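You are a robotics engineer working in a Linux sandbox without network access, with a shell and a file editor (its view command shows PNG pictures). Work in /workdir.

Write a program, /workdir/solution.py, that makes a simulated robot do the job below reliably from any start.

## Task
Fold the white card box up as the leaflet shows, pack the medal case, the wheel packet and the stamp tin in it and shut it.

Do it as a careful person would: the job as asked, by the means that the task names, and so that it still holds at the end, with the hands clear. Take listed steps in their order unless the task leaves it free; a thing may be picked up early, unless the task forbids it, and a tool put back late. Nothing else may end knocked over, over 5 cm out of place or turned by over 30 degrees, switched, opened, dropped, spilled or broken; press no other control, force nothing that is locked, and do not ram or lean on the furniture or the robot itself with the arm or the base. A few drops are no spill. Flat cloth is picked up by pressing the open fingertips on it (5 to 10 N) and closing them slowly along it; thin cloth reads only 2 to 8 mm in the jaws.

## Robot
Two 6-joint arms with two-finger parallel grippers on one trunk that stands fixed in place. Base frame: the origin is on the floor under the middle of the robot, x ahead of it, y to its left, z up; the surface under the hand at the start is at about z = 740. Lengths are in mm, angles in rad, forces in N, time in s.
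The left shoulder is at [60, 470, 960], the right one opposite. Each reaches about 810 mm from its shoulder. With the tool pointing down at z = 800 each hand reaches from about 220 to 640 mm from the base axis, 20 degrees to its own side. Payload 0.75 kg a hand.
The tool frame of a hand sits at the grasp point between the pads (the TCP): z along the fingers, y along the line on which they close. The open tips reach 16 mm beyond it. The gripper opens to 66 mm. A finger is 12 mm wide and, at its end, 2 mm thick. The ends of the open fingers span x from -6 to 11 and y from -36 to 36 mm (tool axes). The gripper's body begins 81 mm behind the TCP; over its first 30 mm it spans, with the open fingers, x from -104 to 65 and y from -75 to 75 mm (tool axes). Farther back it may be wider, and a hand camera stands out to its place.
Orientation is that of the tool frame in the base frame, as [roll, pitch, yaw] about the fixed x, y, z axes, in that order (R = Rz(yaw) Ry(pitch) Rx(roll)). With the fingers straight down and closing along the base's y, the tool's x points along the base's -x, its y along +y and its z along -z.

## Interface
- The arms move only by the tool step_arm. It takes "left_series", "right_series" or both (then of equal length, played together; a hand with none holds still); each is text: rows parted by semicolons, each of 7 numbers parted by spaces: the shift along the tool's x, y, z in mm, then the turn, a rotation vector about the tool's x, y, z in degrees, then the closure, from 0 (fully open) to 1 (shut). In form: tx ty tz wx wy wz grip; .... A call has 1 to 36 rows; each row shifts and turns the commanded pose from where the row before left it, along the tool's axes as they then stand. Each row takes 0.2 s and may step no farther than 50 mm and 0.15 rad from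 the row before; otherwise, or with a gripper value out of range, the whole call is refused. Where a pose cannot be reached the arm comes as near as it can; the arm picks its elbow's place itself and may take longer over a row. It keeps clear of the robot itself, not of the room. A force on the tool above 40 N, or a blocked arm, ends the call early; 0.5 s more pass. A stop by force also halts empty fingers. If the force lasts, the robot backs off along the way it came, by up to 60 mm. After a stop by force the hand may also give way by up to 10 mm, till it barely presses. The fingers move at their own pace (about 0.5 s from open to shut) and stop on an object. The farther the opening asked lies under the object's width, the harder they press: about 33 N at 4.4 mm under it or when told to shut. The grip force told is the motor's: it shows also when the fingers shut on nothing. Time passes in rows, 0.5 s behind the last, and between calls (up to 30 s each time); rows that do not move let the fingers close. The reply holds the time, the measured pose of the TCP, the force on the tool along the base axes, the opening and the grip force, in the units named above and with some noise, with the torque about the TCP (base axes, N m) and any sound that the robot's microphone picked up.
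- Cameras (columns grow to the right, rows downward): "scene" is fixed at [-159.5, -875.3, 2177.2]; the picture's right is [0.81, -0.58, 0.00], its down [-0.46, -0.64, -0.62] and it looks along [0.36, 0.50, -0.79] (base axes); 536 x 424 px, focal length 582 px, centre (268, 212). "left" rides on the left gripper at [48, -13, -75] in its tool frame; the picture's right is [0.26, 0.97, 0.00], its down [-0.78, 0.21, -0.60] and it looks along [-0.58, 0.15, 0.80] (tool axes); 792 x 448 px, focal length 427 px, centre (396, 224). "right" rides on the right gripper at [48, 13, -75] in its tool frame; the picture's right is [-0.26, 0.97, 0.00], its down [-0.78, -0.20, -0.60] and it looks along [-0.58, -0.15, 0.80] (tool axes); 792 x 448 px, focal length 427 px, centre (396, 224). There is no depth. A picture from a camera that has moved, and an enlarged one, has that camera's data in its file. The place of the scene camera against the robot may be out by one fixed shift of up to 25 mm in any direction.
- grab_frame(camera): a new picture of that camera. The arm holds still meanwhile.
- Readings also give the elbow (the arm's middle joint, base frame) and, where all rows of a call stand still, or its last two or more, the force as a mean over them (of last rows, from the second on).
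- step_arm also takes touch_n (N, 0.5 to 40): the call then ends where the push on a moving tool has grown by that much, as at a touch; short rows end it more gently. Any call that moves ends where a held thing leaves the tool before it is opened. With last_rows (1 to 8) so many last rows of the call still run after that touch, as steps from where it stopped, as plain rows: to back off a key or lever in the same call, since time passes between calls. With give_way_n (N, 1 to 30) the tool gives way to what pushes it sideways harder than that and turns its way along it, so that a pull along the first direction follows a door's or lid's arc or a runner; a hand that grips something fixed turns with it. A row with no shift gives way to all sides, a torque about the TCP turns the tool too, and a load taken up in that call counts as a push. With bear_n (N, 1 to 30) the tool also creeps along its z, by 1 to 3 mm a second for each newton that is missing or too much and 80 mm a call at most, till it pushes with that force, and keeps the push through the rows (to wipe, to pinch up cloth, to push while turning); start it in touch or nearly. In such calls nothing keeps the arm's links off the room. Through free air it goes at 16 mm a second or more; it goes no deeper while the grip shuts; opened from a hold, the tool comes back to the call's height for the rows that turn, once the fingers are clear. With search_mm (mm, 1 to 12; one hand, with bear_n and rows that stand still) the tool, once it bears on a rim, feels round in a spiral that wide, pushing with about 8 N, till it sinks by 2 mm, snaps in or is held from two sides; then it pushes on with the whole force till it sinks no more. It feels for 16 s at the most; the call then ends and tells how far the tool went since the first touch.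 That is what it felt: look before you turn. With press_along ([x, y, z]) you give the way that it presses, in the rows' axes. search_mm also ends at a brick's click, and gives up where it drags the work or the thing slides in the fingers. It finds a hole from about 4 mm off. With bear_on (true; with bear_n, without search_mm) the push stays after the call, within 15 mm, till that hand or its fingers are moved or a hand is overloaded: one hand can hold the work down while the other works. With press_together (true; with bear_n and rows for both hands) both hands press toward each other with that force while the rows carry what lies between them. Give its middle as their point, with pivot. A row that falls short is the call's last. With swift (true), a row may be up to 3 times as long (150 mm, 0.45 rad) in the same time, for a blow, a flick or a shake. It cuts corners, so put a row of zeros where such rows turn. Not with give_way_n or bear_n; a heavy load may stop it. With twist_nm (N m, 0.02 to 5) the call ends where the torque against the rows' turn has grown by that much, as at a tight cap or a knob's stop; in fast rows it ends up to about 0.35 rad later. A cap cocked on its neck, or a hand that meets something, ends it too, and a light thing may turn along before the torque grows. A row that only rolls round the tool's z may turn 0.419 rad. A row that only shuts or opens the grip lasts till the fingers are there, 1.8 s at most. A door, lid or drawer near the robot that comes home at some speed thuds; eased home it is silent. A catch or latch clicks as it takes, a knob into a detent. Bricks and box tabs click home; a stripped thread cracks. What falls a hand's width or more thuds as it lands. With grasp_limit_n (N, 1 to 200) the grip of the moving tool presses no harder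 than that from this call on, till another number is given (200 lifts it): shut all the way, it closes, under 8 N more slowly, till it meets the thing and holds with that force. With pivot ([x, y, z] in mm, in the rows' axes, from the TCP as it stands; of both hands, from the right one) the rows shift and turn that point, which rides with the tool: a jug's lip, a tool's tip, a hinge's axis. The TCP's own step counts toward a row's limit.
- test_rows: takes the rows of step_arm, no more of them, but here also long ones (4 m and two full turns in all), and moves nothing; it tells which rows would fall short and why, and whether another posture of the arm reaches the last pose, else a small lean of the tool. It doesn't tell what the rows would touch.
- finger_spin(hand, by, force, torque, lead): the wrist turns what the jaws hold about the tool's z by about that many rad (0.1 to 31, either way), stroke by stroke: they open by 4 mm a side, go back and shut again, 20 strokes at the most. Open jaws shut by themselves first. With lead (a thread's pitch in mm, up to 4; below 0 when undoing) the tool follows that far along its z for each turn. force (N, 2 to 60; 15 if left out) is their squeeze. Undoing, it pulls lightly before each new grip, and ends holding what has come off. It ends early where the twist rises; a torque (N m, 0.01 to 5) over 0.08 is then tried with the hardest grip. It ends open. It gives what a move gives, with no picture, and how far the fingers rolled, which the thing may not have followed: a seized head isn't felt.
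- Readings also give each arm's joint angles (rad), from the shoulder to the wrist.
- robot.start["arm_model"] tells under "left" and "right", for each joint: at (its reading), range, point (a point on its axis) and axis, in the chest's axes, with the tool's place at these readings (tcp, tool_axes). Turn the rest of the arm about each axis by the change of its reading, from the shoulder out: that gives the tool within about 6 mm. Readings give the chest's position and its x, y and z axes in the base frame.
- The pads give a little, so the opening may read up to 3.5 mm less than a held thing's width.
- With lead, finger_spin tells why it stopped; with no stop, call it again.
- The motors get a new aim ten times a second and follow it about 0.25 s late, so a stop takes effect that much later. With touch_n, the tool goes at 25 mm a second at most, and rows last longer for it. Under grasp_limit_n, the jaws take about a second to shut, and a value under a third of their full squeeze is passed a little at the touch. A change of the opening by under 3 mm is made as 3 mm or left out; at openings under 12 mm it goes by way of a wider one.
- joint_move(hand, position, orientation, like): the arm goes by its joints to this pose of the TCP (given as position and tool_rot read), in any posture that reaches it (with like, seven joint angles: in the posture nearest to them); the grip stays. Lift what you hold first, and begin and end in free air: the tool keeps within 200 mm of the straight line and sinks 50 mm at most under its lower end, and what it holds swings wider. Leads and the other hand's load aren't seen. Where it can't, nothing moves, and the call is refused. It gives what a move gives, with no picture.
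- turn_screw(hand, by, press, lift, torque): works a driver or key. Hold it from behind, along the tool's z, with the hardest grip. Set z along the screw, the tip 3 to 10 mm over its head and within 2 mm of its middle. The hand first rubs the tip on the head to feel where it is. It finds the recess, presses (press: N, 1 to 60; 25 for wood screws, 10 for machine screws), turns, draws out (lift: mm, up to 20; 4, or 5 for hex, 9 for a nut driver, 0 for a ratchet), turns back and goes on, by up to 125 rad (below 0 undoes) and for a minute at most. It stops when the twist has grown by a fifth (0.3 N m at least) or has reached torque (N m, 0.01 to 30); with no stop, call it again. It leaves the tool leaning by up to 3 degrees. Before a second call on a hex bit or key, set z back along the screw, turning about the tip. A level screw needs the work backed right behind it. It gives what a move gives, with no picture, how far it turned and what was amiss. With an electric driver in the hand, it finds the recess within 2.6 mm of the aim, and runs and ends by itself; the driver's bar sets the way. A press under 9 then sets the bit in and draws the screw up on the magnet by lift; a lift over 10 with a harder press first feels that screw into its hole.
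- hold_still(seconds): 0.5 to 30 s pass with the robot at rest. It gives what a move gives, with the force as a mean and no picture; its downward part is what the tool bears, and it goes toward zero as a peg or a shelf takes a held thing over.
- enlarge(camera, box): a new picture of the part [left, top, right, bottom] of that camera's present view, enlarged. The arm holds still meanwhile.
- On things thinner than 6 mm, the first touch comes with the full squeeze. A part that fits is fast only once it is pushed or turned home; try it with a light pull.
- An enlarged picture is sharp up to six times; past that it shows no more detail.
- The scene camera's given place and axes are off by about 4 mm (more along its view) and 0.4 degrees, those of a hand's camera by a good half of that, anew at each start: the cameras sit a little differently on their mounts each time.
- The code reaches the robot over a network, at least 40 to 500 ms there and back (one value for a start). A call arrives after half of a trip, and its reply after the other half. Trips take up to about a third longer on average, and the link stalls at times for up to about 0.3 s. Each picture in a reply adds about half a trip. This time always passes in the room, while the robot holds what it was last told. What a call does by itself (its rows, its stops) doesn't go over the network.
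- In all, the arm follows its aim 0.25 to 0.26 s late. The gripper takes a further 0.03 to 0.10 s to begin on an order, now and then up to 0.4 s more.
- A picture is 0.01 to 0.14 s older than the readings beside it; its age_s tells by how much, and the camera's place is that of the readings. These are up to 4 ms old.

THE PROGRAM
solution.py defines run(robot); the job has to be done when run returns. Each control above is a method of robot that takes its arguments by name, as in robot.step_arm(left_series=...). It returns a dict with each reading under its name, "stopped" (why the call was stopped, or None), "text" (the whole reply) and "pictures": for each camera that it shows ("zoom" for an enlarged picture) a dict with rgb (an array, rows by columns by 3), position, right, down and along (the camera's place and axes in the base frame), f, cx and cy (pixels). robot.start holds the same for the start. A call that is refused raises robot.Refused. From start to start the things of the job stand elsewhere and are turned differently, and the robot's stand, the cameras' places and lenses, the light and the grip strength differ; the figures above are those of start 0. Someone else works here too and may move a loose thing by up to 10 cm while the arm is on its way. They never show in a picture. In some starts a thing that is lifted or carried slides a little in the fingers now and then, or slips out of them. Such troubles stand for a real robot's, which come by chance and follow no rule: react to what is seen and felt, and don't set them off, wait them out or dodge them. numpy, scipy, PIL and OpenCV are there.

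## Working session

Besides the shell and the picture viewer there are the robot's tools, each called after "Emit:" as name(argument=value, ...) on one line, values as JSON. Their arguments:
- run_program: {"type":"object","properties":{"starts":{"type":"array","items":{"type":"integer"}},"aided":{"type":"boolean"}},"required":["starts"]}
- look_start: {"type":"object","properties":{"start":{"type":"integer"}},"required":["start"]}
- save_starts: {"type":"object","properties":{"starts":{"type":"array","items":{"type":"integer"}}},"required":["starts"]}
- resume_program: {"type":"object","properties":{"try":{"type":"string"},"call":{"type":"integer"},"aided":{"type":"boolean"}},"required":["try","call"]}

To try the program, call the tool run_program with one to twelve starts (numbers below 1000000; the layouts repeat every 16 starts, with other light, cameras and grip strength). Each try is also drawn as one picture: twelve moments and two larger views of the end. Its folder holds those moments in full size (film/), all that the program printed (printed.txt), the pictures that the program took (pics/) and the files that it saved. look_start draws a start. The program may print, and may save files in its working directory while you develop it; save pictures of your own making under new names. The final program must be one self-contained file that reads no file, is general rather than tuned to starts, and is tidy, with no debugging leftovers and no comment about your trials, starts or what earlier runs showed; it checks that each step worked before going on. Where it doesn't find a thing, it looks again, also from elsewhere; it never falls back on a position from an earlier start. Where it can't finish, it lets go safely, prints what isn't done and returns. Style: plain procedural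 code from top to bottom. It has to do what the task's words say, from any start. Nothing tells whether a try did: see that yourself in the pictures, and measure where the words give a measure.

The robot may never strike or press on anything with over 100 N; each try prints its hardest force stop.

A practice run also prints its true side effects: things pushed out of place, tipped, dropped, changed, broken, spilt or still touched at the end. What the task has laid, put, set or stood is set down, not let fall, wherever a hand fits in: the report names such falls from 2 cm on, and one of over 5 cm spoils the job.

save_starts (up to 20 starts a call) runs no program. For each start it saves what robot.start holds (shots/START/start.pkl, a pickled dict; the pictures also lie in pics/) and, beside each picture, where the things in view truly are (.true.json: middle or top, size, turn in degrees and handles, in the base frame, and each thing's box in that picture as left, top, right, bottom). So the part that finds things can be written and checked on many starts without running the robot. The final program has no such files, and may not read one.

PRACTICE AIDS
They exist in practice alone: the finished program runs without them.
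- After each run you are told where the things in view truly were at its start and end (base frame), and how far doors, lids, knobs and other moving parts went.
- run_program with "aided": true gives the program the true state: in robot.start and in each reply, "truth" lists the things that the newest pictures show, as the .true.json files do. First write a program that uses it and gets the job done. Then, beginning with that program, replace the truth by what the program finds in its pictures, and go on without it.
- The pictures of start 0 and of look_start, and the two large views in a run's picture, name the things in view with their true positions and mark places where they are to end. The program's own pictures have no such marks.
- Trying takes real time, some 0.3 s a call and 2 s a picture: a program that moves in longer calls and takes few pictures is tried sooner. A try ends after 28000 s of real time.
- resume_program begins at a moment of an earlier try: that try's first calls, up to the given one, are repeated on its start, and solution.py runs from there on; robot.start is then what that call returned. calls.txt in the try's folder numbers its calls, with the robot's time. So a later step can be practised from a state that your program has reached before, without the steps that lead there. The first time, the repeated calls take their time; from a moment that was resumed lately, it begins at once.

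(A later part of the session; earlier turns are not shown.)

```bash
cd /workdir; python3 - <<'P'
from PIL import Image, ImageDraw
import glob
fs=['runs/112_start316/pics/%s.png'%n for n in ('853_right','869_left','875_left','879_left','880_right','899_left')]
W=Image.new('RGB',(3*528,2*299))
for k,f in enumerate(fs):
    im=Image.open(f).resize((528,299)); ImageDraw.Draw(im).text((5,5),f[-13:-4],fill='red'); W.paste(im,(k%3*528,k//3*299))
W.save('pics/s.png')
P
cat src/d_room.py; cat src/g_look.py
```

```text
# ---------------------------------------------------------------- seeing the goods, the leaflet and the bare table

COLOURS = {'wheel packet': (0, 14, 0.55), 'stamp tin': (118, 50, 0.28), 'medal case': (232, 36, 0.22)}
WOOD = (36, 17, 0.3)


def coloured(view, hue, tolerance, saturation):
    """Pixels within tolerance (degrees) of a hue that have at least this saturation."""
    h, s, v = cv2.split(cv2.cvtColor(view['rgb'] / 255, cv2.COLOR_RGB2HSV))
    return ((np.abs((h - hue + 180) % 360 - 180) < tolerance) & (s > saturation) & (s * v > 0.03)).astype('u1')


def symmetry(name):
    """How often a good looks the same in one full turn."""
    return 4 if GOODS[name][0] == GOODS[name][1] else 2


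def block_corners(name, Q, middle):
    return middle + np.array(list(product((-0.5, 0.5), repeat=3))) * GOODS[name] @ Q.T


def good_frame(name, place):
    """The axes and the middle of a good that lies flat; its place is the middle of its underside and its yaw."""
    return rot_z(place[3]), place[:3] + GOODS[name][2] / 2 * UP


def good_corners(name, place):
    return block_corners(name, *good_frame(name, place))


def fill(mask, uv):
    cv2.fillPoly(mask, [np.round(np.clip(uv, -9e3, 9e3) * 16).astype('i4')], 1, shift=4)
    return mask


def climb(score, x, ways, sizes):
    """Step from x along the ways, by ever smaller steps, for as long as the score grows."""
    best = score(x)
    for size in sizes:
        before = -np.inf
        while best > before:
            before = best
            for step in np.vstack([ways, -ways]) * size:
                value = score(x + step)
                if value > best:
                    best, x = value, x + step
    return x


def silhouette(view, camera, corners):
    return fill(np.zeros(view['clear'].shape, 'u1'), cv2.convexHull(project(camera, corners).astype('f4'))[:, 0]).view(bool)


def dark_parts(view):
    bright = view['rgb'].max(2)
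    return bright < 0.3 * np.percentile(bright, 85)


def spot_good(view, name, floor=TABLE):
    """About where a good is if it lies at the height floor, and what each pixel says for it (1) or against it (-1)."""
    camera, size, grid = view_camera(view), GOODS[name], table_grid(4.0)
    grid[..., 2] = floor + size[2] / 2
    found = cv2.morphologyEx(coloured(view, *COLOURS[name]), cv2.MORPH_OPEN, np.ones((2, 2)))
    found &= state['sight'].get(view['name'], 1) > 0
    plan = cv2.morphologyEx(sample(found, project(camera, grid)), cv2.MORPH_CLOSE, np.ones((5, 5)))
    count, labels, stats, _ = cv2.connectedComponentsWithStats(plan)
    misfit = np.abs(np.log(stats[1:, 4] * 16 / (1.4 * size[0] * size[1])))
    if count < 2 or misfit.min() > 1.5:
        return None, None
    middle = grid[labels == 1 + misfit.argmin()].mean(0)
    around = project(camera, middle + (size[0] / 2 + 25) * np.array([level(a) for a in range(0, 360, 30)]))
    pixels = cv2.findNonZero(found * fill(np.zeros_like(found), around))
    blob = fill(np.zeros_like(found), cv2.convexHull(pixels)[:, 0])
    return middle, np.where(blob, 1, -view['clear'] * ~dark_parts(view)).astype('f4')


def find_good(view, name, floor=TABLE):
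    """The place of a good that lies flat at the height floor, and how well (0 to 1) the picture bears that out."""
    camera, (middle, votes) = view_camera(view), spot_good(view, name, floor)
    if middle is None:
        return None, 0.0

    def score(place):
        return votes[silhouette(view, camera, good_corners(name, place))].sum()

    place = max((vec(*middle[:2], floor, yaw) for yaw in np.radians(np.arange(0, 180, 10))), key=score)
    for sizes in ((8, 4), (8, 4, 2), (4, 2, 1, 0.5)):
        along, across, _ = rot_z(place[3]).T
        ways = [[*along, 0], [*across, 0]] + [[*(0.01 * GOODS[name][0] * end * across), 0.02] for end in (-1, 0, 1)]
        place = climb(score, place, np.array(ways), sizes)
    outline, blob = silhouette(view, camera, good_corners(name, place)), votes > 0
    shaded = dark_parts(view) & (state['sight'].get(view['name'], view['clear']) > 0)
    return place, (outline & (blob | shaded)).sum() / (outline | blob).sum()


def behind_card(view, point):
    """The pixels of the panels that could hide a thing at point."""
    camera, (R, origin), mask = view_camera(view), box_frame(state['box']), np.zeros(view['clear'].shape, 'u1')
    for name, (Q, t) in panel_frames(state['folds']).items():
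        if np.prod(((np.array([camera[0], point]) - origin) @ R - t) @ Q[:, 2]) < 0:
            fill(mask, project(camera, (PANELS[name][3] @ Q[:, :2].T + t) @ R.T + origin))
    return mask > 0


def find_fallen(views, name):
    """The axes and the middle of a good that may lie in any way; None unless two of the views show it."""
    spotted = [(view, view_camera(view), *spot_good(view, name)) for view in views]
    spotted = [each for each in spotted if each[2] is not None]
    if len(spotted) < 2:
        return None
    middle = least_squares(lambda p: np.ravel([np.cross(p - spot, unit(camera[0] - spot)) for _, camera, spot, _ in spotted]),
                           spotted[0][2], loss='soft_l1', f_scale=5).x
    clues = [(view, camera, np.maximum(votes, behind_card(view, middle) - 1.0)) for view, camera, _, votes in spotted]

    def frame(x):
        return rot_z(x[3]) @ rot_y(x[4]) @ rot_x(x[5]), x[:3]

    def score(x):
        corners = block_corners(name, *frame(x))
        return sum(votes[silhouette(view, camera, corners)].sum() for view, camera, votes in clues) \
            - 100 * max(0, TABLE - corners[:, 2].min())

    guesses = [vec(*middle, *np.radians(turns)) for turns in product(range(0, 180, 20), *[range(-60, 91, 30)] * 2)]
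    ways = np.diag([1, 1, 1, 0.03, 0.03, 0.03])
    return frame(max((climb(score, x, ways, (6, 3, 1.5, 0.7)) for x in sorted(guesses, key=score)[-12:]), key=score))


def table_map(views, images):
    """The mean of images, one for each view, over the table; 0 where no view shows it."""
    grid, total, weight = table_grid(4.0), 0.0, 1e-6
    for view, image in zip(views, images):
        uv = project(view_camera(view), grid)
        total, weight = total + sample(image * view['clear'], uv), weight + sample(view['clear'], uv)
    return total / weight


def card_gaps(points, box):
    """How far points lie from the card, seen from above, were it at the place box with its lid laid flat."""
    R, origin = box_frame(box)
    Q, t, _ = card_shape({'tilt': 0, 'back': 0, 'lid': 0})
    return gaps((points - origin) @ R * [1, 1, 0], Q, t, PANEL_LOW, PANEL_HIGH).min(1)


def find_leaflet(views):
    """The leaflet as a block that leans back from its foot, the line where the table turns white behind the blank."""
    grid = table_grid(4.0)
    white = table_map(views, [whiteness(view) for view in views])
    white[(card_gaps(grid.reshape(-1, 3), state['box']).reshape(white.shape) < 6) | (grid[..., 0] < 380)] = 0
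    offsets = np.stack(np.meshgrid(*[np.arange(-60, 61) * 4.0] * 2, [0], indexing='ij'), -1)[:, :, 0]
    best = (0.25, [])
    for yaw in np.radians(np.arange(-44, 45, 2)):
        depth, side, _ = np.moveaxis(offsets @ rot_z(yaw), -1, 0)
        template = 2.0 * ((depth > 0) & (depth < 24) & (abs(side) < 200)) - ((abs(depth) < 24) & (abs(side) < 225))
        score = cv2.filter2D(white, -1, template / np.abs(template).sum(), borderType=cv2.BORDER_CONSTANT)
        if score.max() > best[0]:
            foot = grid[np.unravel_index(score.argmax(), score.shape)]
            best = score.max(), [(rot_z(yaw) @ rot_y(0.5), foot, vec(0, -208, 0), vec(160, 208, 340))]
    return best[1]


def yellow_wood(view):
    """The pixels that surely show the table's wood, which is yellower than that of the floor."""
    red, green, blue = cv2.split(view['rgb'])
    yellow, wooden = (green - blue) / (red + 5), coloured(view, *WOOD) * view['clear'] > 0
    return wooden & (yellow > 0.8 * np.percentile(np.append(yellow[wooden], 0.3), 60))


def find_table(views):
    """Points on the table that are well away from its edges and from strange things."""
    grid = table_grid(4.0)
    points = grid.reshape(-1, 3)
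    covered = card_gaps(points, state['box']) < 10
    for place in state['goods'].values():
        covered |= np.linalg.norm(points - place[:3], axis=1) < 75
    votes = table_map(views, [yellow_wood(view) for view in views]).ravel() - 0.4
    votes *= ~covered & (np.abs(points[:, 1]) < 560)
    behind_edge = max((depth > edge for depth in (points @ level(angle) for angle in range(-30, 31, 2))
                       for edge in range(120, 400, 5)), key=lambda behind: votes[behind].sum())
    table = behind_edge & (covered | (table_map(views, [coloured(view, *WOOD) for view in views]).ravel() > 0.6))
    table = cv2.morphologyEx(table.reshape(grid.shape[:2]).astype('u1'), cv2.MORPH_CLOSE, np.ones((5, 5)))
    inside = cv2.distanceTransform(table, cv2.DIST_L2, 3) * 4 > 80
    return grid[::5, ::5][inside[::5, ::5]] - CARD * UP


# ---------------------------------------------------------------- looking


def camera_pose(hand, target, distance, heading, tilt, roll=0.0):
    """Pose that aims the hand's camera at target; the fingers lean by tilt toward heading (rad)."""
    R = rot_z(heading) @ rot_y(-tilt) @ rot_z(roll) @ axes(-UP, Y)
    s = SIDE[hand]
    return target - R @ (distance * vec(-0.58, 0.15 * s, 0.80) + vec(48, -13 * s, -75)), R, 66.0, NO_PUSH


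def aim_camera(hand, target, distance, heading):
    """Bring the hand's camera to look down at target, as nearly toward heading as it can."""
    options = [(6 * abs(turn) + 10 * abs(tilt + 0.05) + 0.04 * farther, (distance + farther, heading + turn, tilt))
               for turn in np.arange(-1.5, 1.6, 0.25) for tilt in (-0.35, -0.2, -0.05, 0.1, 0.25)
               for farther in (0, 50, 100)]
    shapes = [card_shape({})]
    option = choose(hand, options, lambda each: [(raised(camera_pose(hand, target, *each), height), shapes)
                                                 for height in (0, -35)], body_now(other_hand(hand)))[1]
    if option is None:
        park(hand)
    else:
        travel(hand, camera_pose(hand, target, *option))


def view_of(hand, target, distance, askew=0.0):
    """A picture of target by a hand's camera, from the side of that hand's shoulder."""
    way = target - shoulder(hand)
    aim_camera(hand, target, distance, np.arctan2(way[1], way[0]) + askew)
    wait(0.5)
    return take_view(hand)


def views_round(target):
    """Pictures of target from three sides by each hand that is near enough."""
    views = []
    for hand in HANDS:
        if target[1] * SIDE[hand] > -200:
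            park(other_hand(hand))
            views += [view_of(hand, target + 20 * UP, 300, askew) for askew in (-0.9, 0, 0.9)]
    return views


def zoomed_scene(scene, centre, radius):
    """An enlarged scene picture of the space round centre."""
    uv = project(view_camera(scene), centre + radius * np.array([level(a) for a in range(0, 360, 30)]))
    low, high = np.maximum(uv.min(0), 0), np.minimum(uv.max(0), scene['rgb'].shape[1::-1])
    return take_view('scene', [int(v) for v in (*low, *high)])


def calibration_pose(hand, taken, rng):
    """A pose that shows the blank from a posture as unlike those already taken as may be."""
    R, origin = box_frame(state['box'])
    options = []
    for tries in range(6000):
        target = origin + R @ vec(rng.uniform(-40, 40), rng.uniform(-60, 200), 0)
        pose = camera_pose(hand, target, rng.uniform(260, 400 + tries / 30), rng.uniform(-np.pi, np.pi),
                           rng.uniform(0, 0.8), rng.uniform(-np.pi, np.pi))
        (x, y, z), q = pose[0], inverse(hand, *pose[:2])
        if q is not None and q[4] > 0.35 and abs(q[3]) < 1.2 and abs(q[5]) < 2.3 and z > 880 and 270 < x < 470 \
                and SIDE[hand] * y > -150 and (pose[1] @ vec(-0.58, 0, 0.8))[2] < -0.72 + tries / 40000:
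            unlike = min((np.linalg.norm((q - other) * [2, 2, 2, 1.5, 1.5, 0.7]) for other in taken), default=z)
            options.append((unlike, pose))
            if len(options) == 25:
                break
    if not options:
        raise Trouble('the %s hand cannot see the blank' % hand)
    return max(options, key=lambda each: each[0])[1]


def find_blank():
    """Find the flat blank in the scene picture, with the arms in other places if they hide it."""
    best = (0.0,)
    for x, y in ((330, 450), (250, 680), (300, 220)):
        for hand in HANDS:
            travel(hand, (vec(x, y * SIDE[hand], 1010), axes(-UP, Y), 66.0, NO_PUSH))
        scene = take_view('scene')
        box, score = search_blank(scene)
        best = max(best, (score, box, scene), key=lambda each: each[0])
        if score > 0.55:
            break
    if best[0] < 0.25:
        raise Trouble('the blank is not to be seen')
    state['box'] = best[1]
    R, origin = box_frame(state['box'])
    return best[2], zoomed_scene(best[2], origin + R @ vec(0, 68, 0), 280)


def calibrate(again=2):
    """Find the errors of the cameras and of the joint readings from views of the flat blank; gives these views."""
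    views, rng = list(find_blank()), np.random.default_rng(0)
    ties = [tie for tie in [match_flat(views[1], state['box'], 0.008)] if tie]
    for hand in HANDS:
        park(other_hand(hand))
        taken, matched = [], 0
        while matched < 7 and len(taken) < 12:
            travel(hand, calibration_pose(hand, taken, rng))
            taken.append(state['aim'][hand])
            wait(0.5)
            views.append(take_view(hand))
            tie = match_flat(views[-1], state['box'], 0.16 if matched < 2 else 0.06)
            if tie and adjust(ties + [tie]):
                ties.append(tie)
                matched += 1
                state['aim'] = {each: joints_now(each) for each in HANDS}
        if matched < 6 and again:
            return calibrate(again - 1)
        if matched < 4:
            raise Trouble('the %s camera does not make out the blank' % hand)
    return views


def seek_good(name, views=()):
    """Find a good in these views, or else by looking where it last lay and then all over the table."""
    last = state['goods'].get(name)
    targets = ([] if last is None else [last[:3]]) + [vec(x, y, TABLE) for x in (470, 340, 600)
                                                      for y in (-400, 400, -150, 150)]
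    best = max((find_good(view, name) for view in views), key=lambda each: each[1], default=(None, 0.0))
    if best[0] is not None:
        targets.insert(0, best[0][:3])
    enough = 0.8
    while targets and best[1] < enough:
        target, enough = targets.pop(0), max(0.6, enough - 0.05)
        hand = 'left' if target[1] > 0 else 'right'
        park(other_hand(hand))
        place, quality = find_good(view_of(hand, target, 360), name)
        if quality > best[1] + 0.02:
            best = place, quality
            targets.insert(0, place[:3])
    if best[1] < 0.45:
        raise Trouble('the %s is not to be seen' % name)
    state['goods'][name] = best[0]


def survey():
    """Calibrate, and find the blank, the leaflet, the goods and the free table."""
    views = calibrate()
    for hand in HANDS[::-1]:
        views += [view_of(hand, vec(x, y * SIDE[hand], TABLE), 450) for x, y in ((600, 110), (500, 450))]
    state['sight'] = {hand: past_fingers([view for view in views if view['name'] == hand]) for hand in HANDS}
    state['leaflet'] = find_leaflet(views)
    for name in GOODS:
        seek_good(name, views[-4:] + views[:1])
    state['table'] = find_table(views)
    state['way'], state['wheel side'] = np.sign([np.cos(state['box'][2]), state['goods']['wheel packet'][1]])
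    state['lid hand'], state['front hand'] = HANDS[::int(state['way'])]


def views_of_box(hands):
    """Pictures of the box, each camera taking in as much as fits from its own end."""
    R, origin = box_frame(state['box'])
    corners = np.vstack([PANELS[name][3] @ Q[:, :2].T + t for name, (Q, t) in panel_frames(state['folds']).items()])
    for hand in hands:
        way, askew = (1, 0.35) if hand == state['front hand'] else (-1, 0.1)
        near = corners[way * corners[:, 1] < np.min(way * corners[:, 1]) + 410]
        spread = near @ vec(0, 0.84 * way, 0.54)
        aim_camera(hand, origin + R @ ((near[spread.argmin()] + near[spread.argmax()]) * [0, 0.5, 0.5]),
                   max(380, 0.95 * np.ptp(spread) + 90), state['box'][2] + way * np.pi / 2 - askew * SIDE[hand])
    if state['adrift'] and not state['holder']:
        anchor()
    wait(0.5)
    return [take_view(hand) for hand in hands]


def shift_packed(before, after):
    """Note that the packed goods have gone with the box from one place to another."""
    (R0, origin0), (R1, origin1) = box_frame(before), box_frame(after)
    for name in state['packed']:
        place = state['goods'][name]
        state['goods'][name] = np.append(origin1 + R1 @ R0.T @ (place[:3] - origin0), place[3] + after[2] - before[2])


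def look(hands=None, again=2):
    """Measure anew where the box is and how it is folded; if it is gone from its place, look for it to either side."""
    box, folds = state['box'], state['folds']
    for aside in [0] if hands else [0, 200, -200, 400, -400]:
        state['box'] = box + aside * Y
        state['views'] = views_of_box(hands or (state['lid hand'], state['front hand']))
        if fit_box(state['views']) > 200:
            break
        state['box'], state['folds'] = box, folds
    else:
        raise Trouble('the box is not to be seen')
    shift_packed(box, state['box'])
    if again and np.linalg.norm((state['box'] - box)[:2]) > 35:
        look(hands, again - 1)
```

View /workdir/pics/s.png

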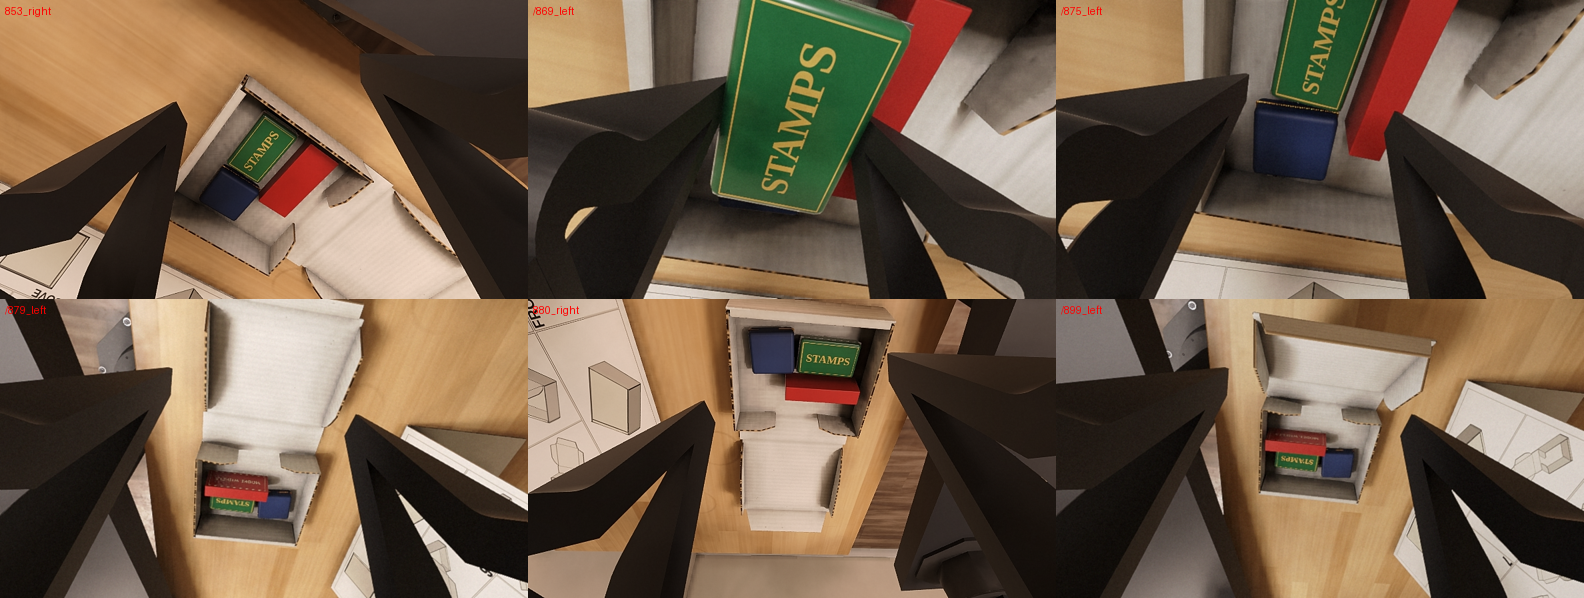

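```bash
cd /workdir; sed -n '880,900p' runs/112_start316/calls.txt | cut -c1-200; ls runs/112_start316/; ls runs/112_start316/film; grep -n 't=27[0-2]' runs/112_start316/log.txt | cut -c1-330 | head -40
```

```text
880 2818.9 s step_arm
881 2820.2 s step_arm
882 2822.2 s step_arm
883 2824.7 s step_arm
884 2832.8 s step_arm
885 2839.0 s step_arm
886 2839.8 s joint_move
887 2840.6 s joint_move
888 2841.6 s hold_still
889 2841.7 s grab_frame
890 2841.8 s grab_frame
891 2868.8 s step_arm
892 2870.9 s step_arm
893 2871.9 s step_arm
894 2877.7 s step_arm
895 2881.5 s step_arm
896 2884.5 s step_arm
897 2887.3 s step_arm
898 2889.7 s step_arm
899 2894.0 s step_arm
900 2895.2 s step_arm
brief.txt
calls.txt
f_2108.jpg
f_2196.jpg
f_2249.jpg
f_2329.jpg
f_2379.jpg
f_2434.jpg
f_2498.jpg
f_2588.jpg
f_2678.jpg
f_2752.jpg
f_2841.jpg
f_2932.jpg
f_3022.jpg
f_3118.jpg
f_3213.jpg
f_3303.jpg
fallen_2147.pkl
fallen_2287.pkl
fallen_2403.pkl
fallen_2457.pkl
fallen_2537.pkl
film
film.png
log.txt
look_0251.pkl
look_0282.pkl
look_0299.pkl
look_0377.pkl
look_0443.pkl
look_0460.pkl
look_0532.pkl
look_0569.pkl
look_0604.pkl
look_0687.pkl
look_0759.pkl
look_0837.pkl
look_0878.pkl
look_0962.pkl
look_0998.pkl
look_1098.pkl
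look_1155.pkl
look_1186.pkl
look_1243.pkl
look_1262.pkl
look_1377.pkl
look_1454.pkl
look_1483.pkl
look_1548.pkl
look_1577.pkl
look_1646.pkl
look_1717.pkl
look_1790.pkl
look_1860.pkl
look_1940.pkl
look_1970.pkl
look_2053.pkl
look_2108.pkl
look_2196.pkl
look_2249.pkl
look_2329.pkl
look_2379.pkl
look_2434.pkl
look_2498.pkl
look_2588.pkl
look_2678.pkl
look_2752.pkl
look_2841.pkl
look_2932.pkl
look_3022.pkl
look_3118.pkl
look_3213.pkl
look_3303.pkl
pics
printed.txt
solution.py
state_1.pkl
state_10.pkl
state_11.pkl
state_12.pkl
state_13.pkl
state_14.pkl
state_15.pkl
state_16.pkl
state_17.pkl
state_18.pkl
state_19.pkl
state_2.pkl
state_20.pkl
state_21.pkl
state_22.pkl
state_23.pkl
state_24.pkl
state_25.pkl
state_26.pkl
state_27.pkl
state_28.pkl
state_29.pkl
state_3.pkl
state_30.pkl
state_31.pkl
state_4.pkl
state_5.pkl
state_6.pkl
state_7.pkl
state_8.pkl
state_9.pkl
survey.pkl
00_0s.png
01_51s.png
02_140s.png
03_242s.png
04_419s.png
05_705s.png
06_1110s.png
07_1369s.png
08_1709s.png
09_2139s.png
10_2959s.png
11_3331s.png
651:   !stop t=2727 stopped in row 3 (left hand): the force on the tool passed its limit at 40 N (the readings are from after the 
```

View /workdir/runs/112_start316/pics/899_left.png

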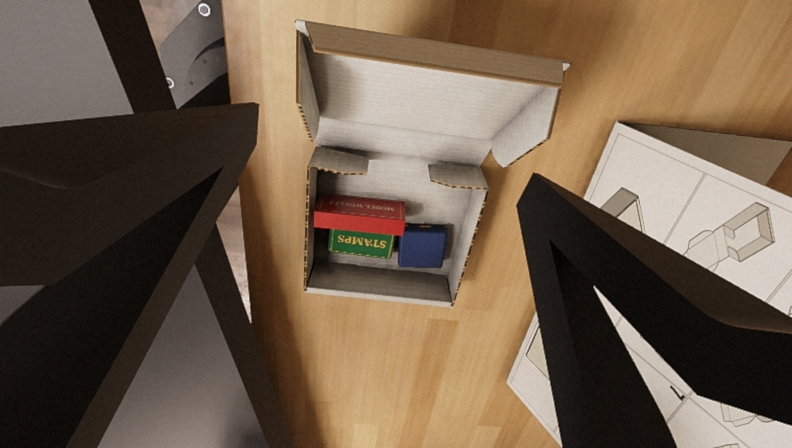

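```bash
cd /workdir; sed -n '625,680p' runs/112_start316/log.txt | cut -c1-330
```

```text
    2611 l[-16 322 137] e[-2 2 3] 40.0 |
    2613 l[-11 312 96] e[0 4 3] 40.0 |
    2615 l[2 289 53] e[-1 0 -1] 40.0 |
    2616 l[2 289 53] e[0 0 -2] 1.8 |
    2628 l[2 67 219] e[0 -2 -1] 1.8 | fl=30 b=78 l=18 dx=-2 dy=3
    2661 l[2 209 176] e[0 -1 1] 1.8 | fl=37 b=35 l=21
    2662 l[2 209 176] e[-1 -1 1] 29.8 | fl=47 l=15
    2664 l[-17 206 248] e[-2 -3 -1] 29.8 |
    2669 r[53 43 119] e[-4 -2 -2] 7.2 |
    2673 l[-28 229 323] e[-1 -5 -2] 65.8 |
    2677 r[28 -160 323] e[-7 0 -1] 65.5 |
  > b=37 w-=96 fl=46
    2690 r[3 -132 90] e[-2 3 1] 0.0 | dy=0
    2692 r[3 -94 42] e[1 2 1] 0.0 |
    2693 r[4 -85 42] e[2 1 2] 0.0 |
    2699 l[3 270 85] e[0 0 -2] 65.8 |
    2703 l[3 177 35] e[0 0 -1] 65.8 |
    2707 l[4 118 69] e[0 -1 -2] 65.8 | l=26 b=66
    2710 l[4 75 67] e[-2 -5 -3] 65.8 r[3 -85 42] e[1 2 1] 0.0 | b=91 l=33
    2713 l[3 61 54] e[1 1 0] 65.8 | l=57 dx=0 dyaw=-1
    2717 l[3 61 54] e[2 0 0] 66.0 r[4 -112 88] e[3 1 1] 0.0 |
    2718 l[4 59 48] e[5 -1 7] 66.0 | dx=4 dy=-6
    2722 l[4 59 48] e[7 -1 10] 66.0 r[4 -68 75] e[4 -3 -2] 0.0 | fl=89 l=53 dx=6 dy=-9
    2724 l[4 57 40] e[9 -3 16] 66.0 F33 r[3 -72 56] e[4 3 4] 0.0 | fl=101 l=58 be+=98 be-=98
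    2725 l[3 57 40] e[9 -3 16] 66.0 F35 r[3 -76 56] e[2 4 3] 0.0 | fl=97 be+=101 be-=101
    2726 l[4 57 40] e[9 -3 16] 66.0 F38 r[4 -77 56] e[3 4 4] 0.0 | fl=95 be+=103 be-=103 dy=-11
   !stop t=2727 stopped in row 3 (left hand): the force on the tool passed its limit at 40 N (the readings are from after the 
    2727 l[12 54 58] e[0 0 0] 66.0 r[6 -77 60] e[0 0 0] 0.0 | fl=86 be+=105 be-=105 dx=7
Trying to shut the lid: stopped in row 3 (left hand): the force on the tool passed its limit at 40 N (the readings are from after the stop); the commanded pose is now the measured one.
    2728 l[12 54 58] e[0 0 0] 66.0 | be+=104 be-=104
    2730 l[12 73 86] e[4 -2 8] 65.8 | l=39 b=76 be+=95 be-=96 dy=-19
    2732 l[11 92 129] e[1 -2 7] 65.8 | l=36 fl=60 b=66
    2733 r[6 -76 60] e[1 3 3] 22.0 |
    2735 r[5 -93 90] e[2 7 11] 22.0 |
    2738 r[5 -110 135] e[1 5 11] 22.0 |
    2744 l[-28 235 319] e[-2 0 5] 65.8 |
    2750 r[28 -157 320] e[-1 1 8] 65.7 | l=27 b=48
  > b=63 l=6 fl=70 x=367 y=35 TRUE fl:60 l:27 b:48
    2779 r[3 -132 90] e[-1 0 2] 0.0 | dx=-1 dy=1
    2781 r[3 -94 42] e[2 -1 1] 0.0 |
    2782 r[4 -85 42] e[0 0 0] 0.0 |
    2787 l[3 225 114] e[0 0 0] 65.8 |
    2791 l[3 142 64] e[2 2 1] 65.8 | b=50
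    2794 l[4 118 69] e[-1 -2 -1] 65.8 | l=30 b=65
    2797 l[4 75 67] e[-4 -5 -3] 65.8 r[4 -85 42] e[-2 1 0] 0.0 | b=88 l=38
    2799 l[3 61 54] e[0 0 1] 65.9 | b=91 l=57
    2804 l[3 61 54] e[1 1 1] 66.0 r[3 -112 88] e[-1 0 0] 0.0 | dx=1
    2805 l[4 59 48] e[4 0 8] 66.0 | dx=4 dy=-4
    2809 l[4 59 48] e[4 0 10] 66.0 r[4 -68 75] e[1 -1 -3] 0.0 | fl=92 l=55
    2811 l[4 57 40] e[7 -1 17] 66.0 F33 r[3 -71 56] e[1 4 3] 0.0 | fl=101 l=58 be+=97 dx=7 dy=-8
    2812 l[4 57 40] e[7 -1 17] 66.0 F37 r[3 -74 56] e[-1 4 2] 0.0 | fl=95 be+=101 be-=101
    2813 l[4 57 40] e[8 -1 17] 66.0 F38 r[4 -75 56] e[-1 4 2] 0.0 | fl=93
   !stop t=2814 stopped in row 2 (left hand): the force on the tool passed its limit at 40 N (the readings are from after the 
    2814 l[11 56 58] e[0 0 0] 66.0 r[2 -74 58] e[0 0 0] 0.0 | fl=87 be+=104 be-=104
Trying to shut the lid: stopped in row 2 (left hand): the force on the tool passed its limit at 40 N (the readings are from after the stop); the commanded pose is now the measured one.
    2814 l[11 56 58] e[0 0 0] 66.0 | be+=102 be-=102
```

```bash
cd /workdir; python3 - <<'P'
from PIL import Image, ImageDraw
import glob
fs=['runs/112_start316/pics/%s.png'%n for n in ('900_right','928_right')]+['runs/112_start316/film/10_2959s.png','runs/112_start316/film/11_3331s.png']
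W=Image.new('RGB',(2*700,2*420))
for k,f in enumerate(fs):
    im=Image.open(f); im.thumbnail((700,420)); ImageDraw.Draw(im).text((5,5),f[-13:-4],fill='red'); W.paste(im,(k%2*700,k//2*420))
W.save('pics/s.png')
P
```

```text
(no output)
```

View /workdir/pics/s.png

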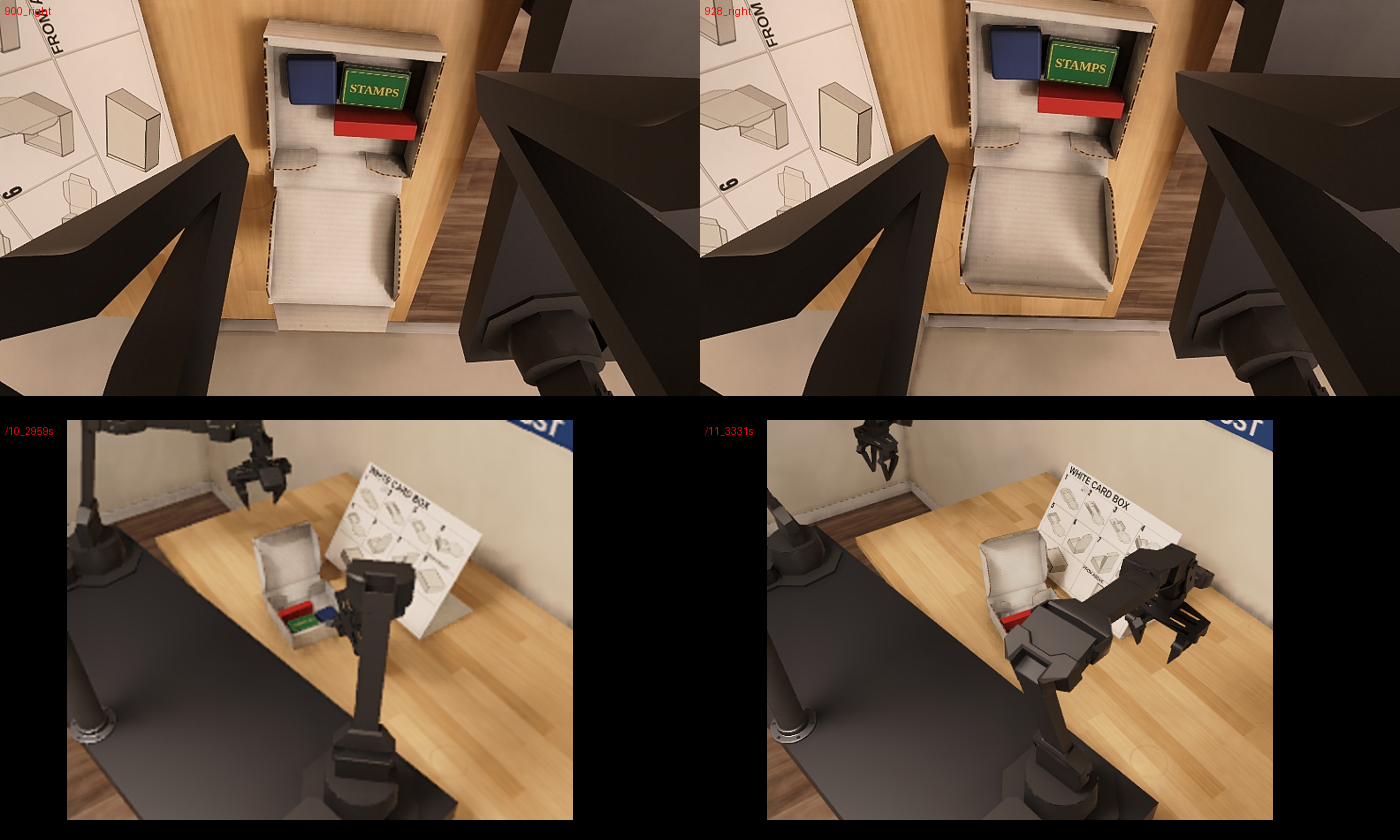

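```bash
cd /workdir; for s in 317 320 318; do echo == $s; n=$(grep -n '!stop.*force' runs/112_start$s/log.txt | head -1 | cut -d: -f1); sed -n "$((n-11)),$((n+2))p" runs/112_start$s/log.txt | cut -c1-170; done; echo == 321; n=$(grep -n '!stop' runs/112_start321/log.txt | head -1 | cut -d: -f1); sed -n "$((n-9)),$((n+6))p" runs/112_start321/log.txt | cut -c1-170; cat src/f_motion.py | sed -n '1,227p'
```

```text
== 317
    1236 r[4 -88 52] e[0 -1 -1] 66.0 | f=45
    1237 r[3 -83 56] e[1 -1 -1] 66.0 | f=54
    1238 r[4 -77 60] e[1 -2 -2] 66.0 | f=64
    1239 r[3 -71 62] e[0 -1 -1] 66.0 | f=76
    1240 r[3 -66 61] e[1 3 3] 66.0 | t=60 f=91 fe+=104 fe-=101
    1241 r[3 -62 59] e[1 0 2] 66.0 | fe-=103
    1242 r[3 -63 53] e[2 -1 1] 66.0 | fe+=106 fe-=106
    1244 r[3 -64 45] e[1 -1 2] 54.5 | fe-=103
    1245 r[4 -63 41] e[2 -1 2] 51.7 | t=58 i=21
    1246 r[4 -62 37] e[2 -1 6] 47.9 | t=56 i=33 s+=84 dy=-0
    1248 r[3 -63 32] e[3 0 8] 43.1 F38 | t=43 i=57 fe+=104
   !stop t=1249 stopped in row 4 (right hand): the force on the tool passed its limit at 40 N (the readings are from after the
    1249 r[8 -64 38] e[0 0 0] 39.2 | t=61 i=47 fe+=98 fe-=96 s+=87 s-=86 l=21 dx=1
Trying to lock the front wall: stopped in row 4 (right hand): the force on the tool passed its limit at 40 N (the readings are from after the stop); the commanded pose is
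== 320
    1272 r[3 -91 47] e[0 -1 0] 65.9 | f=38
    1273 r[4 -88 52] e[0 0 -1] 65.9 | f=48
    1274 r[4 -83 56] e[0 -1 -1] 65.9 | f=57
    1275 r[3 -77 60] e[0 -2 -2] 65.9 | f=65
    1277 r[3 -71 62] e[0 0 -1] 65.9 | f=79
    1278 r[4 -66 61] e[2 0 3] 65.9 | t=63 f=89 fe+=102 fe-=99
    1278 r[3 -62 59] e[2 -2 1] 65.9 | t=61 f=92 fe+=105 fe-=102
    1280 r[3 -63 53] e[2 -2 0] 65.9 | fe-=111
    1281 r[3 -64 45] e[2 -2 1] 54.7 | t=64 i=1 fe+=108
    1282 r[4 -63 41] e[3 -2 3] 52.3 | t=68 i=7 fe+=110 s+=83
    1284 r[4 -62 37] e[3 -2 7] 48.2 | i=17 s-=84
   !stop t=1285 stopped in row 4 (right hand): the force on the tool passed its limit at 40 N (the readings are from after the
    1285 r[7 -64 41] e[0 0 0] 45.0 | i=25 s-=87 s+=87
Trying to lock the front wall: stopped in row 4 (right hand): the force on the tool passed its limit at 40 N (the readings are from after the stop); the commanded pose is
== 318
    1339 r[4 -88 52] e[1 -2 0] 66.0 | f=45
    1340 r[4 -83 56] e[1 -2 -1] 66.0 | f=54
    1341 r[3 -77 60] e[1 -1 0] 66.0 | f=65
    1342 r[4 -71 62] e[1 -1 0] 66.0 | f=76
    1343 r[4 -66 61] e[1 0 2] 66.0 | t=63 f=86 fe+=101
    1344 r[3 -62 59] e[0 -1 -1] 66.0 | t=61 f=90 fe+=105 fe-=99
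    1345 r[3 -63 53] e[0 0 -1] 66.0 | f=92 fe+=108 fe-=102
    1346 r[3 -64 45] e[0 0 1] 54.8 | fe-=104
    1348 r[4 -63 41] e[1 0 3] 52.0 | t=59 i=19 s+=82
    1350 r[4 -62 37] e[2 0 5] 47.5 | t=57 i=32 fe+=109 s+=84
    1351 r[3 -63 32] e[3 1 9] 43.5 F35 | t=49 i=50 fe-=103 s-=84
   !stop t=1352 stopped in row 4 (right hand): the force on the tool passed its limit at 40 N (the readings are from after the
    1352 r[7 -62 41] e[0 0 0] 41.5 | t=52 fe+=108 s+=86
Trying to lock the front wall: stopped in row 4 (right hand): the force on the tool passed its limit at 40 N (the readings are from after the stop); the commanded pose is
== 321
    1448 r[3 -77 60] e[0 -2 -1] 66.0 | f=63
    1449 r[4 -71 62] e[0 -1 0] 66.0 | f=75
    1450 r[4 -66 61] e[0 1 3] 66.0 | t=65 f=86 fe+=96
    1451 r[3 -62 59] e[1 -1 1] 66.0 | t=63 f=88 fe+=99 fe-=99
    1452 r[4 -63 53] e[1 1 0] 66.0 | t=60 f=92 fe+=103 fe-=103
    1453 r[4 -64 45] e[0 1 2] 54.4 |
    1454 r[3 -63 41] e[1 0 3] 51.6 | i=18
    1456 r[4 -62 37] e[2 0 4] 47.5 | i=30 s+=84 s-=84
    1457 r[4 -63 32] e[2 1 6] 43.6 F30 | t=49 i=54 fe+=101 fe-=101
   !stop t=1459 stopped in row 4 (right hand): the held thing left the tool; the commanded pose is now the measured one
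    1460 r[3 -65 27] e[6 2 -1] 37.4 | t=87 i=40 f=90 fe+=92 fe-=92 s+=89 s-=89 l=22 dx=2
    1462 r[4 -67 24] e[0 10 1] 32.7 | t=96 f=88 fe+=90 fe-=90 dx=-2 dy=12
    1462 r[4 -67 24] e[-1 8 1] 17.6 | i=63 be+=99 dy=16
    1465 r[3 -75 20] e[8 5 7] 27.8 | i=47 be+=94 l=24 dx=4 dy=1
    1468 r[3 -79 17] e[7 5 6] 28.9 | i=57
    1469 r[3 -79 17] e[9 5 7] 21.1 | t=82 i=81 f=91 fe+=92 fe-=92


# ---------------------------------------------------------------- moving

# How far each joint comes to rest from its command, after moving up and after moving down.
LAG_RISING = np.radians([-0.08, 0.40, 0.03, -0.30, -0.17, -0.10])
LAG_FALLING = np.radians([0.08, 0.70, 0.75, 0.13, 0.18, 0.15])
LAG_PER_LOAD = np.radians([0, 0.21, 0, 0, 0, 0])      # more after moving down, for each N m at the shoulder
STIFFNESS = vec(72, 265, 240, 70, 70, 20) * 1000      # of the joints, in N mm a radian


def joints_now(hand):
    q = read_joints(hand)
    return q + joint_error(q, state['errors'][hand])


def pose_now(hand):
    return (*forward(hand, joints_now(hand)), state['opening'][hand], NO_PUSH)


def pose_aimed(hand):
    return (*forward(hand, state['aim'][hand]), state['opening'][hand], NO_PUSH)


def body_now(hand):
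    return balls(hand, state['aim'][hand], state['opening'][hand])


def jaws(hand):
    return state['reply'][hand + '_opening']


def tips(pose):
    return pose[0] + TIP * pose[1][:, 2]


def miss(hand):
    """From where the finger tips are to be to where they are, in the box's axes."""
    return (tips(pose_now(hand)) - tips(pose_aimed(hand))) @ box_frame(state['box'])[0]


def tip_rates(hand, q):
    """How the finger tips move with each joint."""
    places = np.array([tips(forward(hand, q + d)) for d in np.vstack([np.zeros(6), 1e-4 * np.eye(6)])])
    return (places[1:] - places[0]) / 1e-4


def compliance(hand, q):
    """How far (mm) the finger tips give for each newton."""
    rates = tip_rates(hand, q)
    return rates.T @ (rates / STIFFNESS[:, None])


def wait(seconds):
    state['reply'] = state['robot'].hold_still(seconds=seconds)


def take_over(hand):
    """Carry on from where the hand is, its command being its reading."""
    state['command'][hand] = read_pose(hand)
    state['aim'][hand] = joints_now(hand)
    state['lag'][hand] = np.zeros(6)
    state['trim'][hand] = np.zeros(6)
    state['push'][hand] = NO_PUSH


def anchor():
    """Make the hands' commands known, by ordering them to where they are in free air."""
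    for hand in HANDS:
        take_over(hand)
        reply = state['reply']
        state['reply'] = state['robot'].joint_move(hand=hand, position=list(reply[hand + '_position']),
                                                   orientation=list(reply[hand + '_tool_rot']),
                                                   like=list(reply[hand + '_joint angles']))
    state['adrift'] = False


def rows_for(hand, path):
    """The rows for a path, allowing for the joints' errors, lag and give, and the hand's state after them."""
    (p, R), aim, lag, rows = state['command'][hand], state['aim'][hand], state['lag'][hand], []
    for q, opening, push in path:
        if np.any(q != aim):
            lag = np.clip(lag - 4 * (q - aim), LAG_RISING, LAG_FALLING + LAG_PER_LOAD * weight_loads(q)[0])
        off = joint_error(q, state['errors'][hand]) + lag + state['trim'][hand]
        p1, R1 = forward(hand, q - off + tip_rates(hand, q) @ push / STIFFNESS)
        rows.append([*R.T @ (p1 - p), *np.degrees(rot_vector(R.T @ R1)), np.clip(1 - opening / 66, 0, 1)])
        p, R, aim = p1, R1, q
    text = '; '.join(' '.join('%.3f' % value for value in row) for row in rows)
    return text, dict(command=(p, R), aim=aim, lag=lag, opening=path[-1][1], push=path[-1][2])


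def play(paths, loose=False, **options):
    """Run paths of (true joint angles, opening, push), one entry a row.

    With loose it does not matter if what was between the fingers comes free."""
    while any(paths.values()):
        count = min(36, max(len(path) for path in paths.values()))
        series = {hand: rows_for(hand, (path + path[-1:] * count)[:count]) for hand, path in paths.items() if path}
        reply = state['robot'].step_arm(**{hand + '_series': text for hand, (text, _) in series.items()}, **options)
        state['reply'], stopped = reply, reply['stopped']
        state['clicked'] |= 'click' in reply['text']
        for hand, (_, after) in series.items():
            for key, value in after.items():
                state[key][hand] = value
        if stopped and loose and 'left the tool' in stopped:
            count = int((re.findall(r'row (\d+)', stopped) or [count])[0])
            for hand in series:
                q = paths[hand][:max(1, count - 1)][-1][0]
                state['command'][hand] = forward(hand, q - joint_error(q, state['errors'][hand]))
            paths, state['adrift'] = {hand: paths[hand][count:] or [row_now(hand)] for hand in series}, True
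            continue
        if stopped:
            for hand in HANDS:
                take_over(hand)
        shortfalls = [float(mm) for mm in re.findall(r'short by ([\d.]+) mm', reply['text'])]
        state['adrift'] |= bool(stopped or shortfalls)
        if stopped or max(shortfalls, default=0) > 4:
            raise Trouble(stopped or 'an arm fell short of its aim')
        paths = {hand: path[count:] for hand, path in paths.items()}


def row_now(hand):
    return state['aim'][hand], state['opening'][hand], state['push'][hand]


def straight_path(hand, row, pose, step):
    """Rows from a row to a pose along a straight line, step mm each."""
    (q, opening0, push0), (p1, R1, opening1, push1) = row, pose
    p0, R0 = forward(hand, q)
    turn, path = rot_vector(R0.T @ R1), []
    count = int(np.ceil(max(np.linalg.norm(p1 - p0) / step, np.linalg.norm(turn) / min(0.1, step / 70),
                            np.linalg.norm(push1 - push0) / 4, 0.5)))
    for s in np.arange(1, count + 1) / count:
        before, q = q, inverse(hand, p0 + s * (p1 - p0), R0 @ rot(s * turn), like=q)
        if q is None or np.abs(q - before).max() > 0.6:
            raise Trouble('the %s hand cannot reach %s' % (hand, np.round(p1)))
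        path.append((q, opening0 + s * (opening1 - opening0), push0 + s * (push1 - push0)))
    return path


def move_both(poses, step=8.0, **options):
    """Move hands in step with each other, each along straight lines through its own list of poses."""
    paths = {hand: [row_now(hand)] for hand in poses}
    for k in range(max(len(each) for each in poses.values())):
        legs = {hand: straight_path(hand, paths[hand][-1], each[min(k, len(each) - 1)], step)
                for hand, each in poses.items()}
        count = max(len(leg) for leg in legs.values())
        for hand, leg in legs.items():
            paths[hand] += [leg[((i + 1) * len(leg) - 1) // count] for i in range(count)]
    play({hand: path[1:] for hand, path in paths.items()}, **options)


def move(hand, *poses, step=8.0, **options):
    move_both({hand: poses}, step, **options)


def follow(hand, poses, limit, extra=NO_PUSH):
    """Move through poses, pushing by up to limit harder where the tips lag; gives that extra push."""
    for p, R, opening, push in poses:
        move(hand, (p, R, opening, push + extra), step=3, loose=True)
        lag = tips(pose_aimed(hand)) - tips(pose_now(hand))
        extra = extra + 0.5 * np.linalg.solve(compliance(hand, state['aim'][hand]), lag)
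        extra = extra * limit / max(limit, np.linalg.norm(extra))
    return extra


def trim(*hands):
    """Allow from now on for how far these hands, which touch nothing, have come to rest from their aim."""
    for hand in hands:
        state['trim'][hand] = np.clip(state['trim'][hand] + joints_now(hand) - state['aim'][hand], -0.02, 0.02)


def swing(hand, corners):
    """Joint angles, one set a row, that lead through these postures with all joints moving together."""
    joints = []
    for a, b in zip(corners, corners[1:]):
        poses = [forward(hand, q) for q in np.linspace(a, b, 9)]
        pace = max(max(np.linalg.norm(v[0] - u[0]) / 30, np.linalg.norm(v[1] - u[1]) / 0.145)
                   for u, v in zip(poses, poses[1:]))
        joints += list(np.linspace(a, b, int(np.ceil(8 * pace)) + 1)[1:])
    return joints or corners[-1:]


def travel(hand, pose):
    """Take the hand to a pose by a way that is clear of everything."""
    start, goal = state['aim'][hand], inverse(hand, *pose[:2])
    if goal is None:
        raise Trouble('the %s hand cannot reach %s' % (hand, np.round(pose[0])))
    shapes, other, rng = [card_shape({}, (), 14)], body_now(other_hand(hand)), np.random.default_rng(0)
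    upward, best = vec(0, -1, 0.6, 0, 0.3, 0), (np.inf, None)
    for size in np.linspace(0, 1, 40):
        detour = size * rng.normal(0, [0.3, 0, 0.3, 0, 0.3, 0])
        corners = [np.clip(q + np.sqrt(size) * rng.uniform(0, 0.8) * upward + detour, *LIMITS.T) for q in (start, goal)]
        joints = swing(hand, [start, *corners, goal])
        lack = sum(tightness(balls(hand, q, pose[2]), shapes, other, 14) + 99 * max(0, 0.25 - q[4]) for q in joints)
        if lack + 0.1 * len(joints) < best[0]:
            best = lack + 0.1 * len(joints), joints
        if lack < 2:
            break
    play({hand: [(q, pose[2], NO_PUSH) for q in [start, *best[1]]]}, loose=True)


def park(*hands):
    for hand in hands:
        travel(hand, (vec(330, 450 * SIDE[hand], 1010), axes(-UP, Y), 66.0, NO_PUSH))


def let_go():
    """Ease off, open the fingers and draw the hands back, whatever they were doing."""
    for hand in sorted(HANDS, key=lambda hand: hand == state['holder']):
        pose = backed(pose_now(hand), 0, min(66.0, jaws(hand) + 22))
        if tips(pose)[2] < TABLE + 220:
            for each in (pose, raised(backed(pose, 30), 5), raised(backed(pose, 60), 25)):
                try:
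                    move(hand, each, step=5, loose=True, grasp_limit_n=200)
                except (Trouble, state['robot'].Refused):
                    pass
    state['holder'] = None
    state['folds']['tilt'] = 0.0


def begin(robot):
    state.update(robot=robot, reply=robot.start, command={}, aim={}, lag={}, trim={}, push={}, holder=None,
                 opening={hand: 66.0 for hand in HANDS}, box=np.zeros(3), goods={}, packed=set(), leaflet=[],
                 folds={name: 0.0 for name in NAMES[1:] + ['tilt']}, clicked=False, locked=False,
                 errors={'scene': np.zeros(6), 'left': np.zeros(15), 'right': np.zeros(15)})
    anchor()
```

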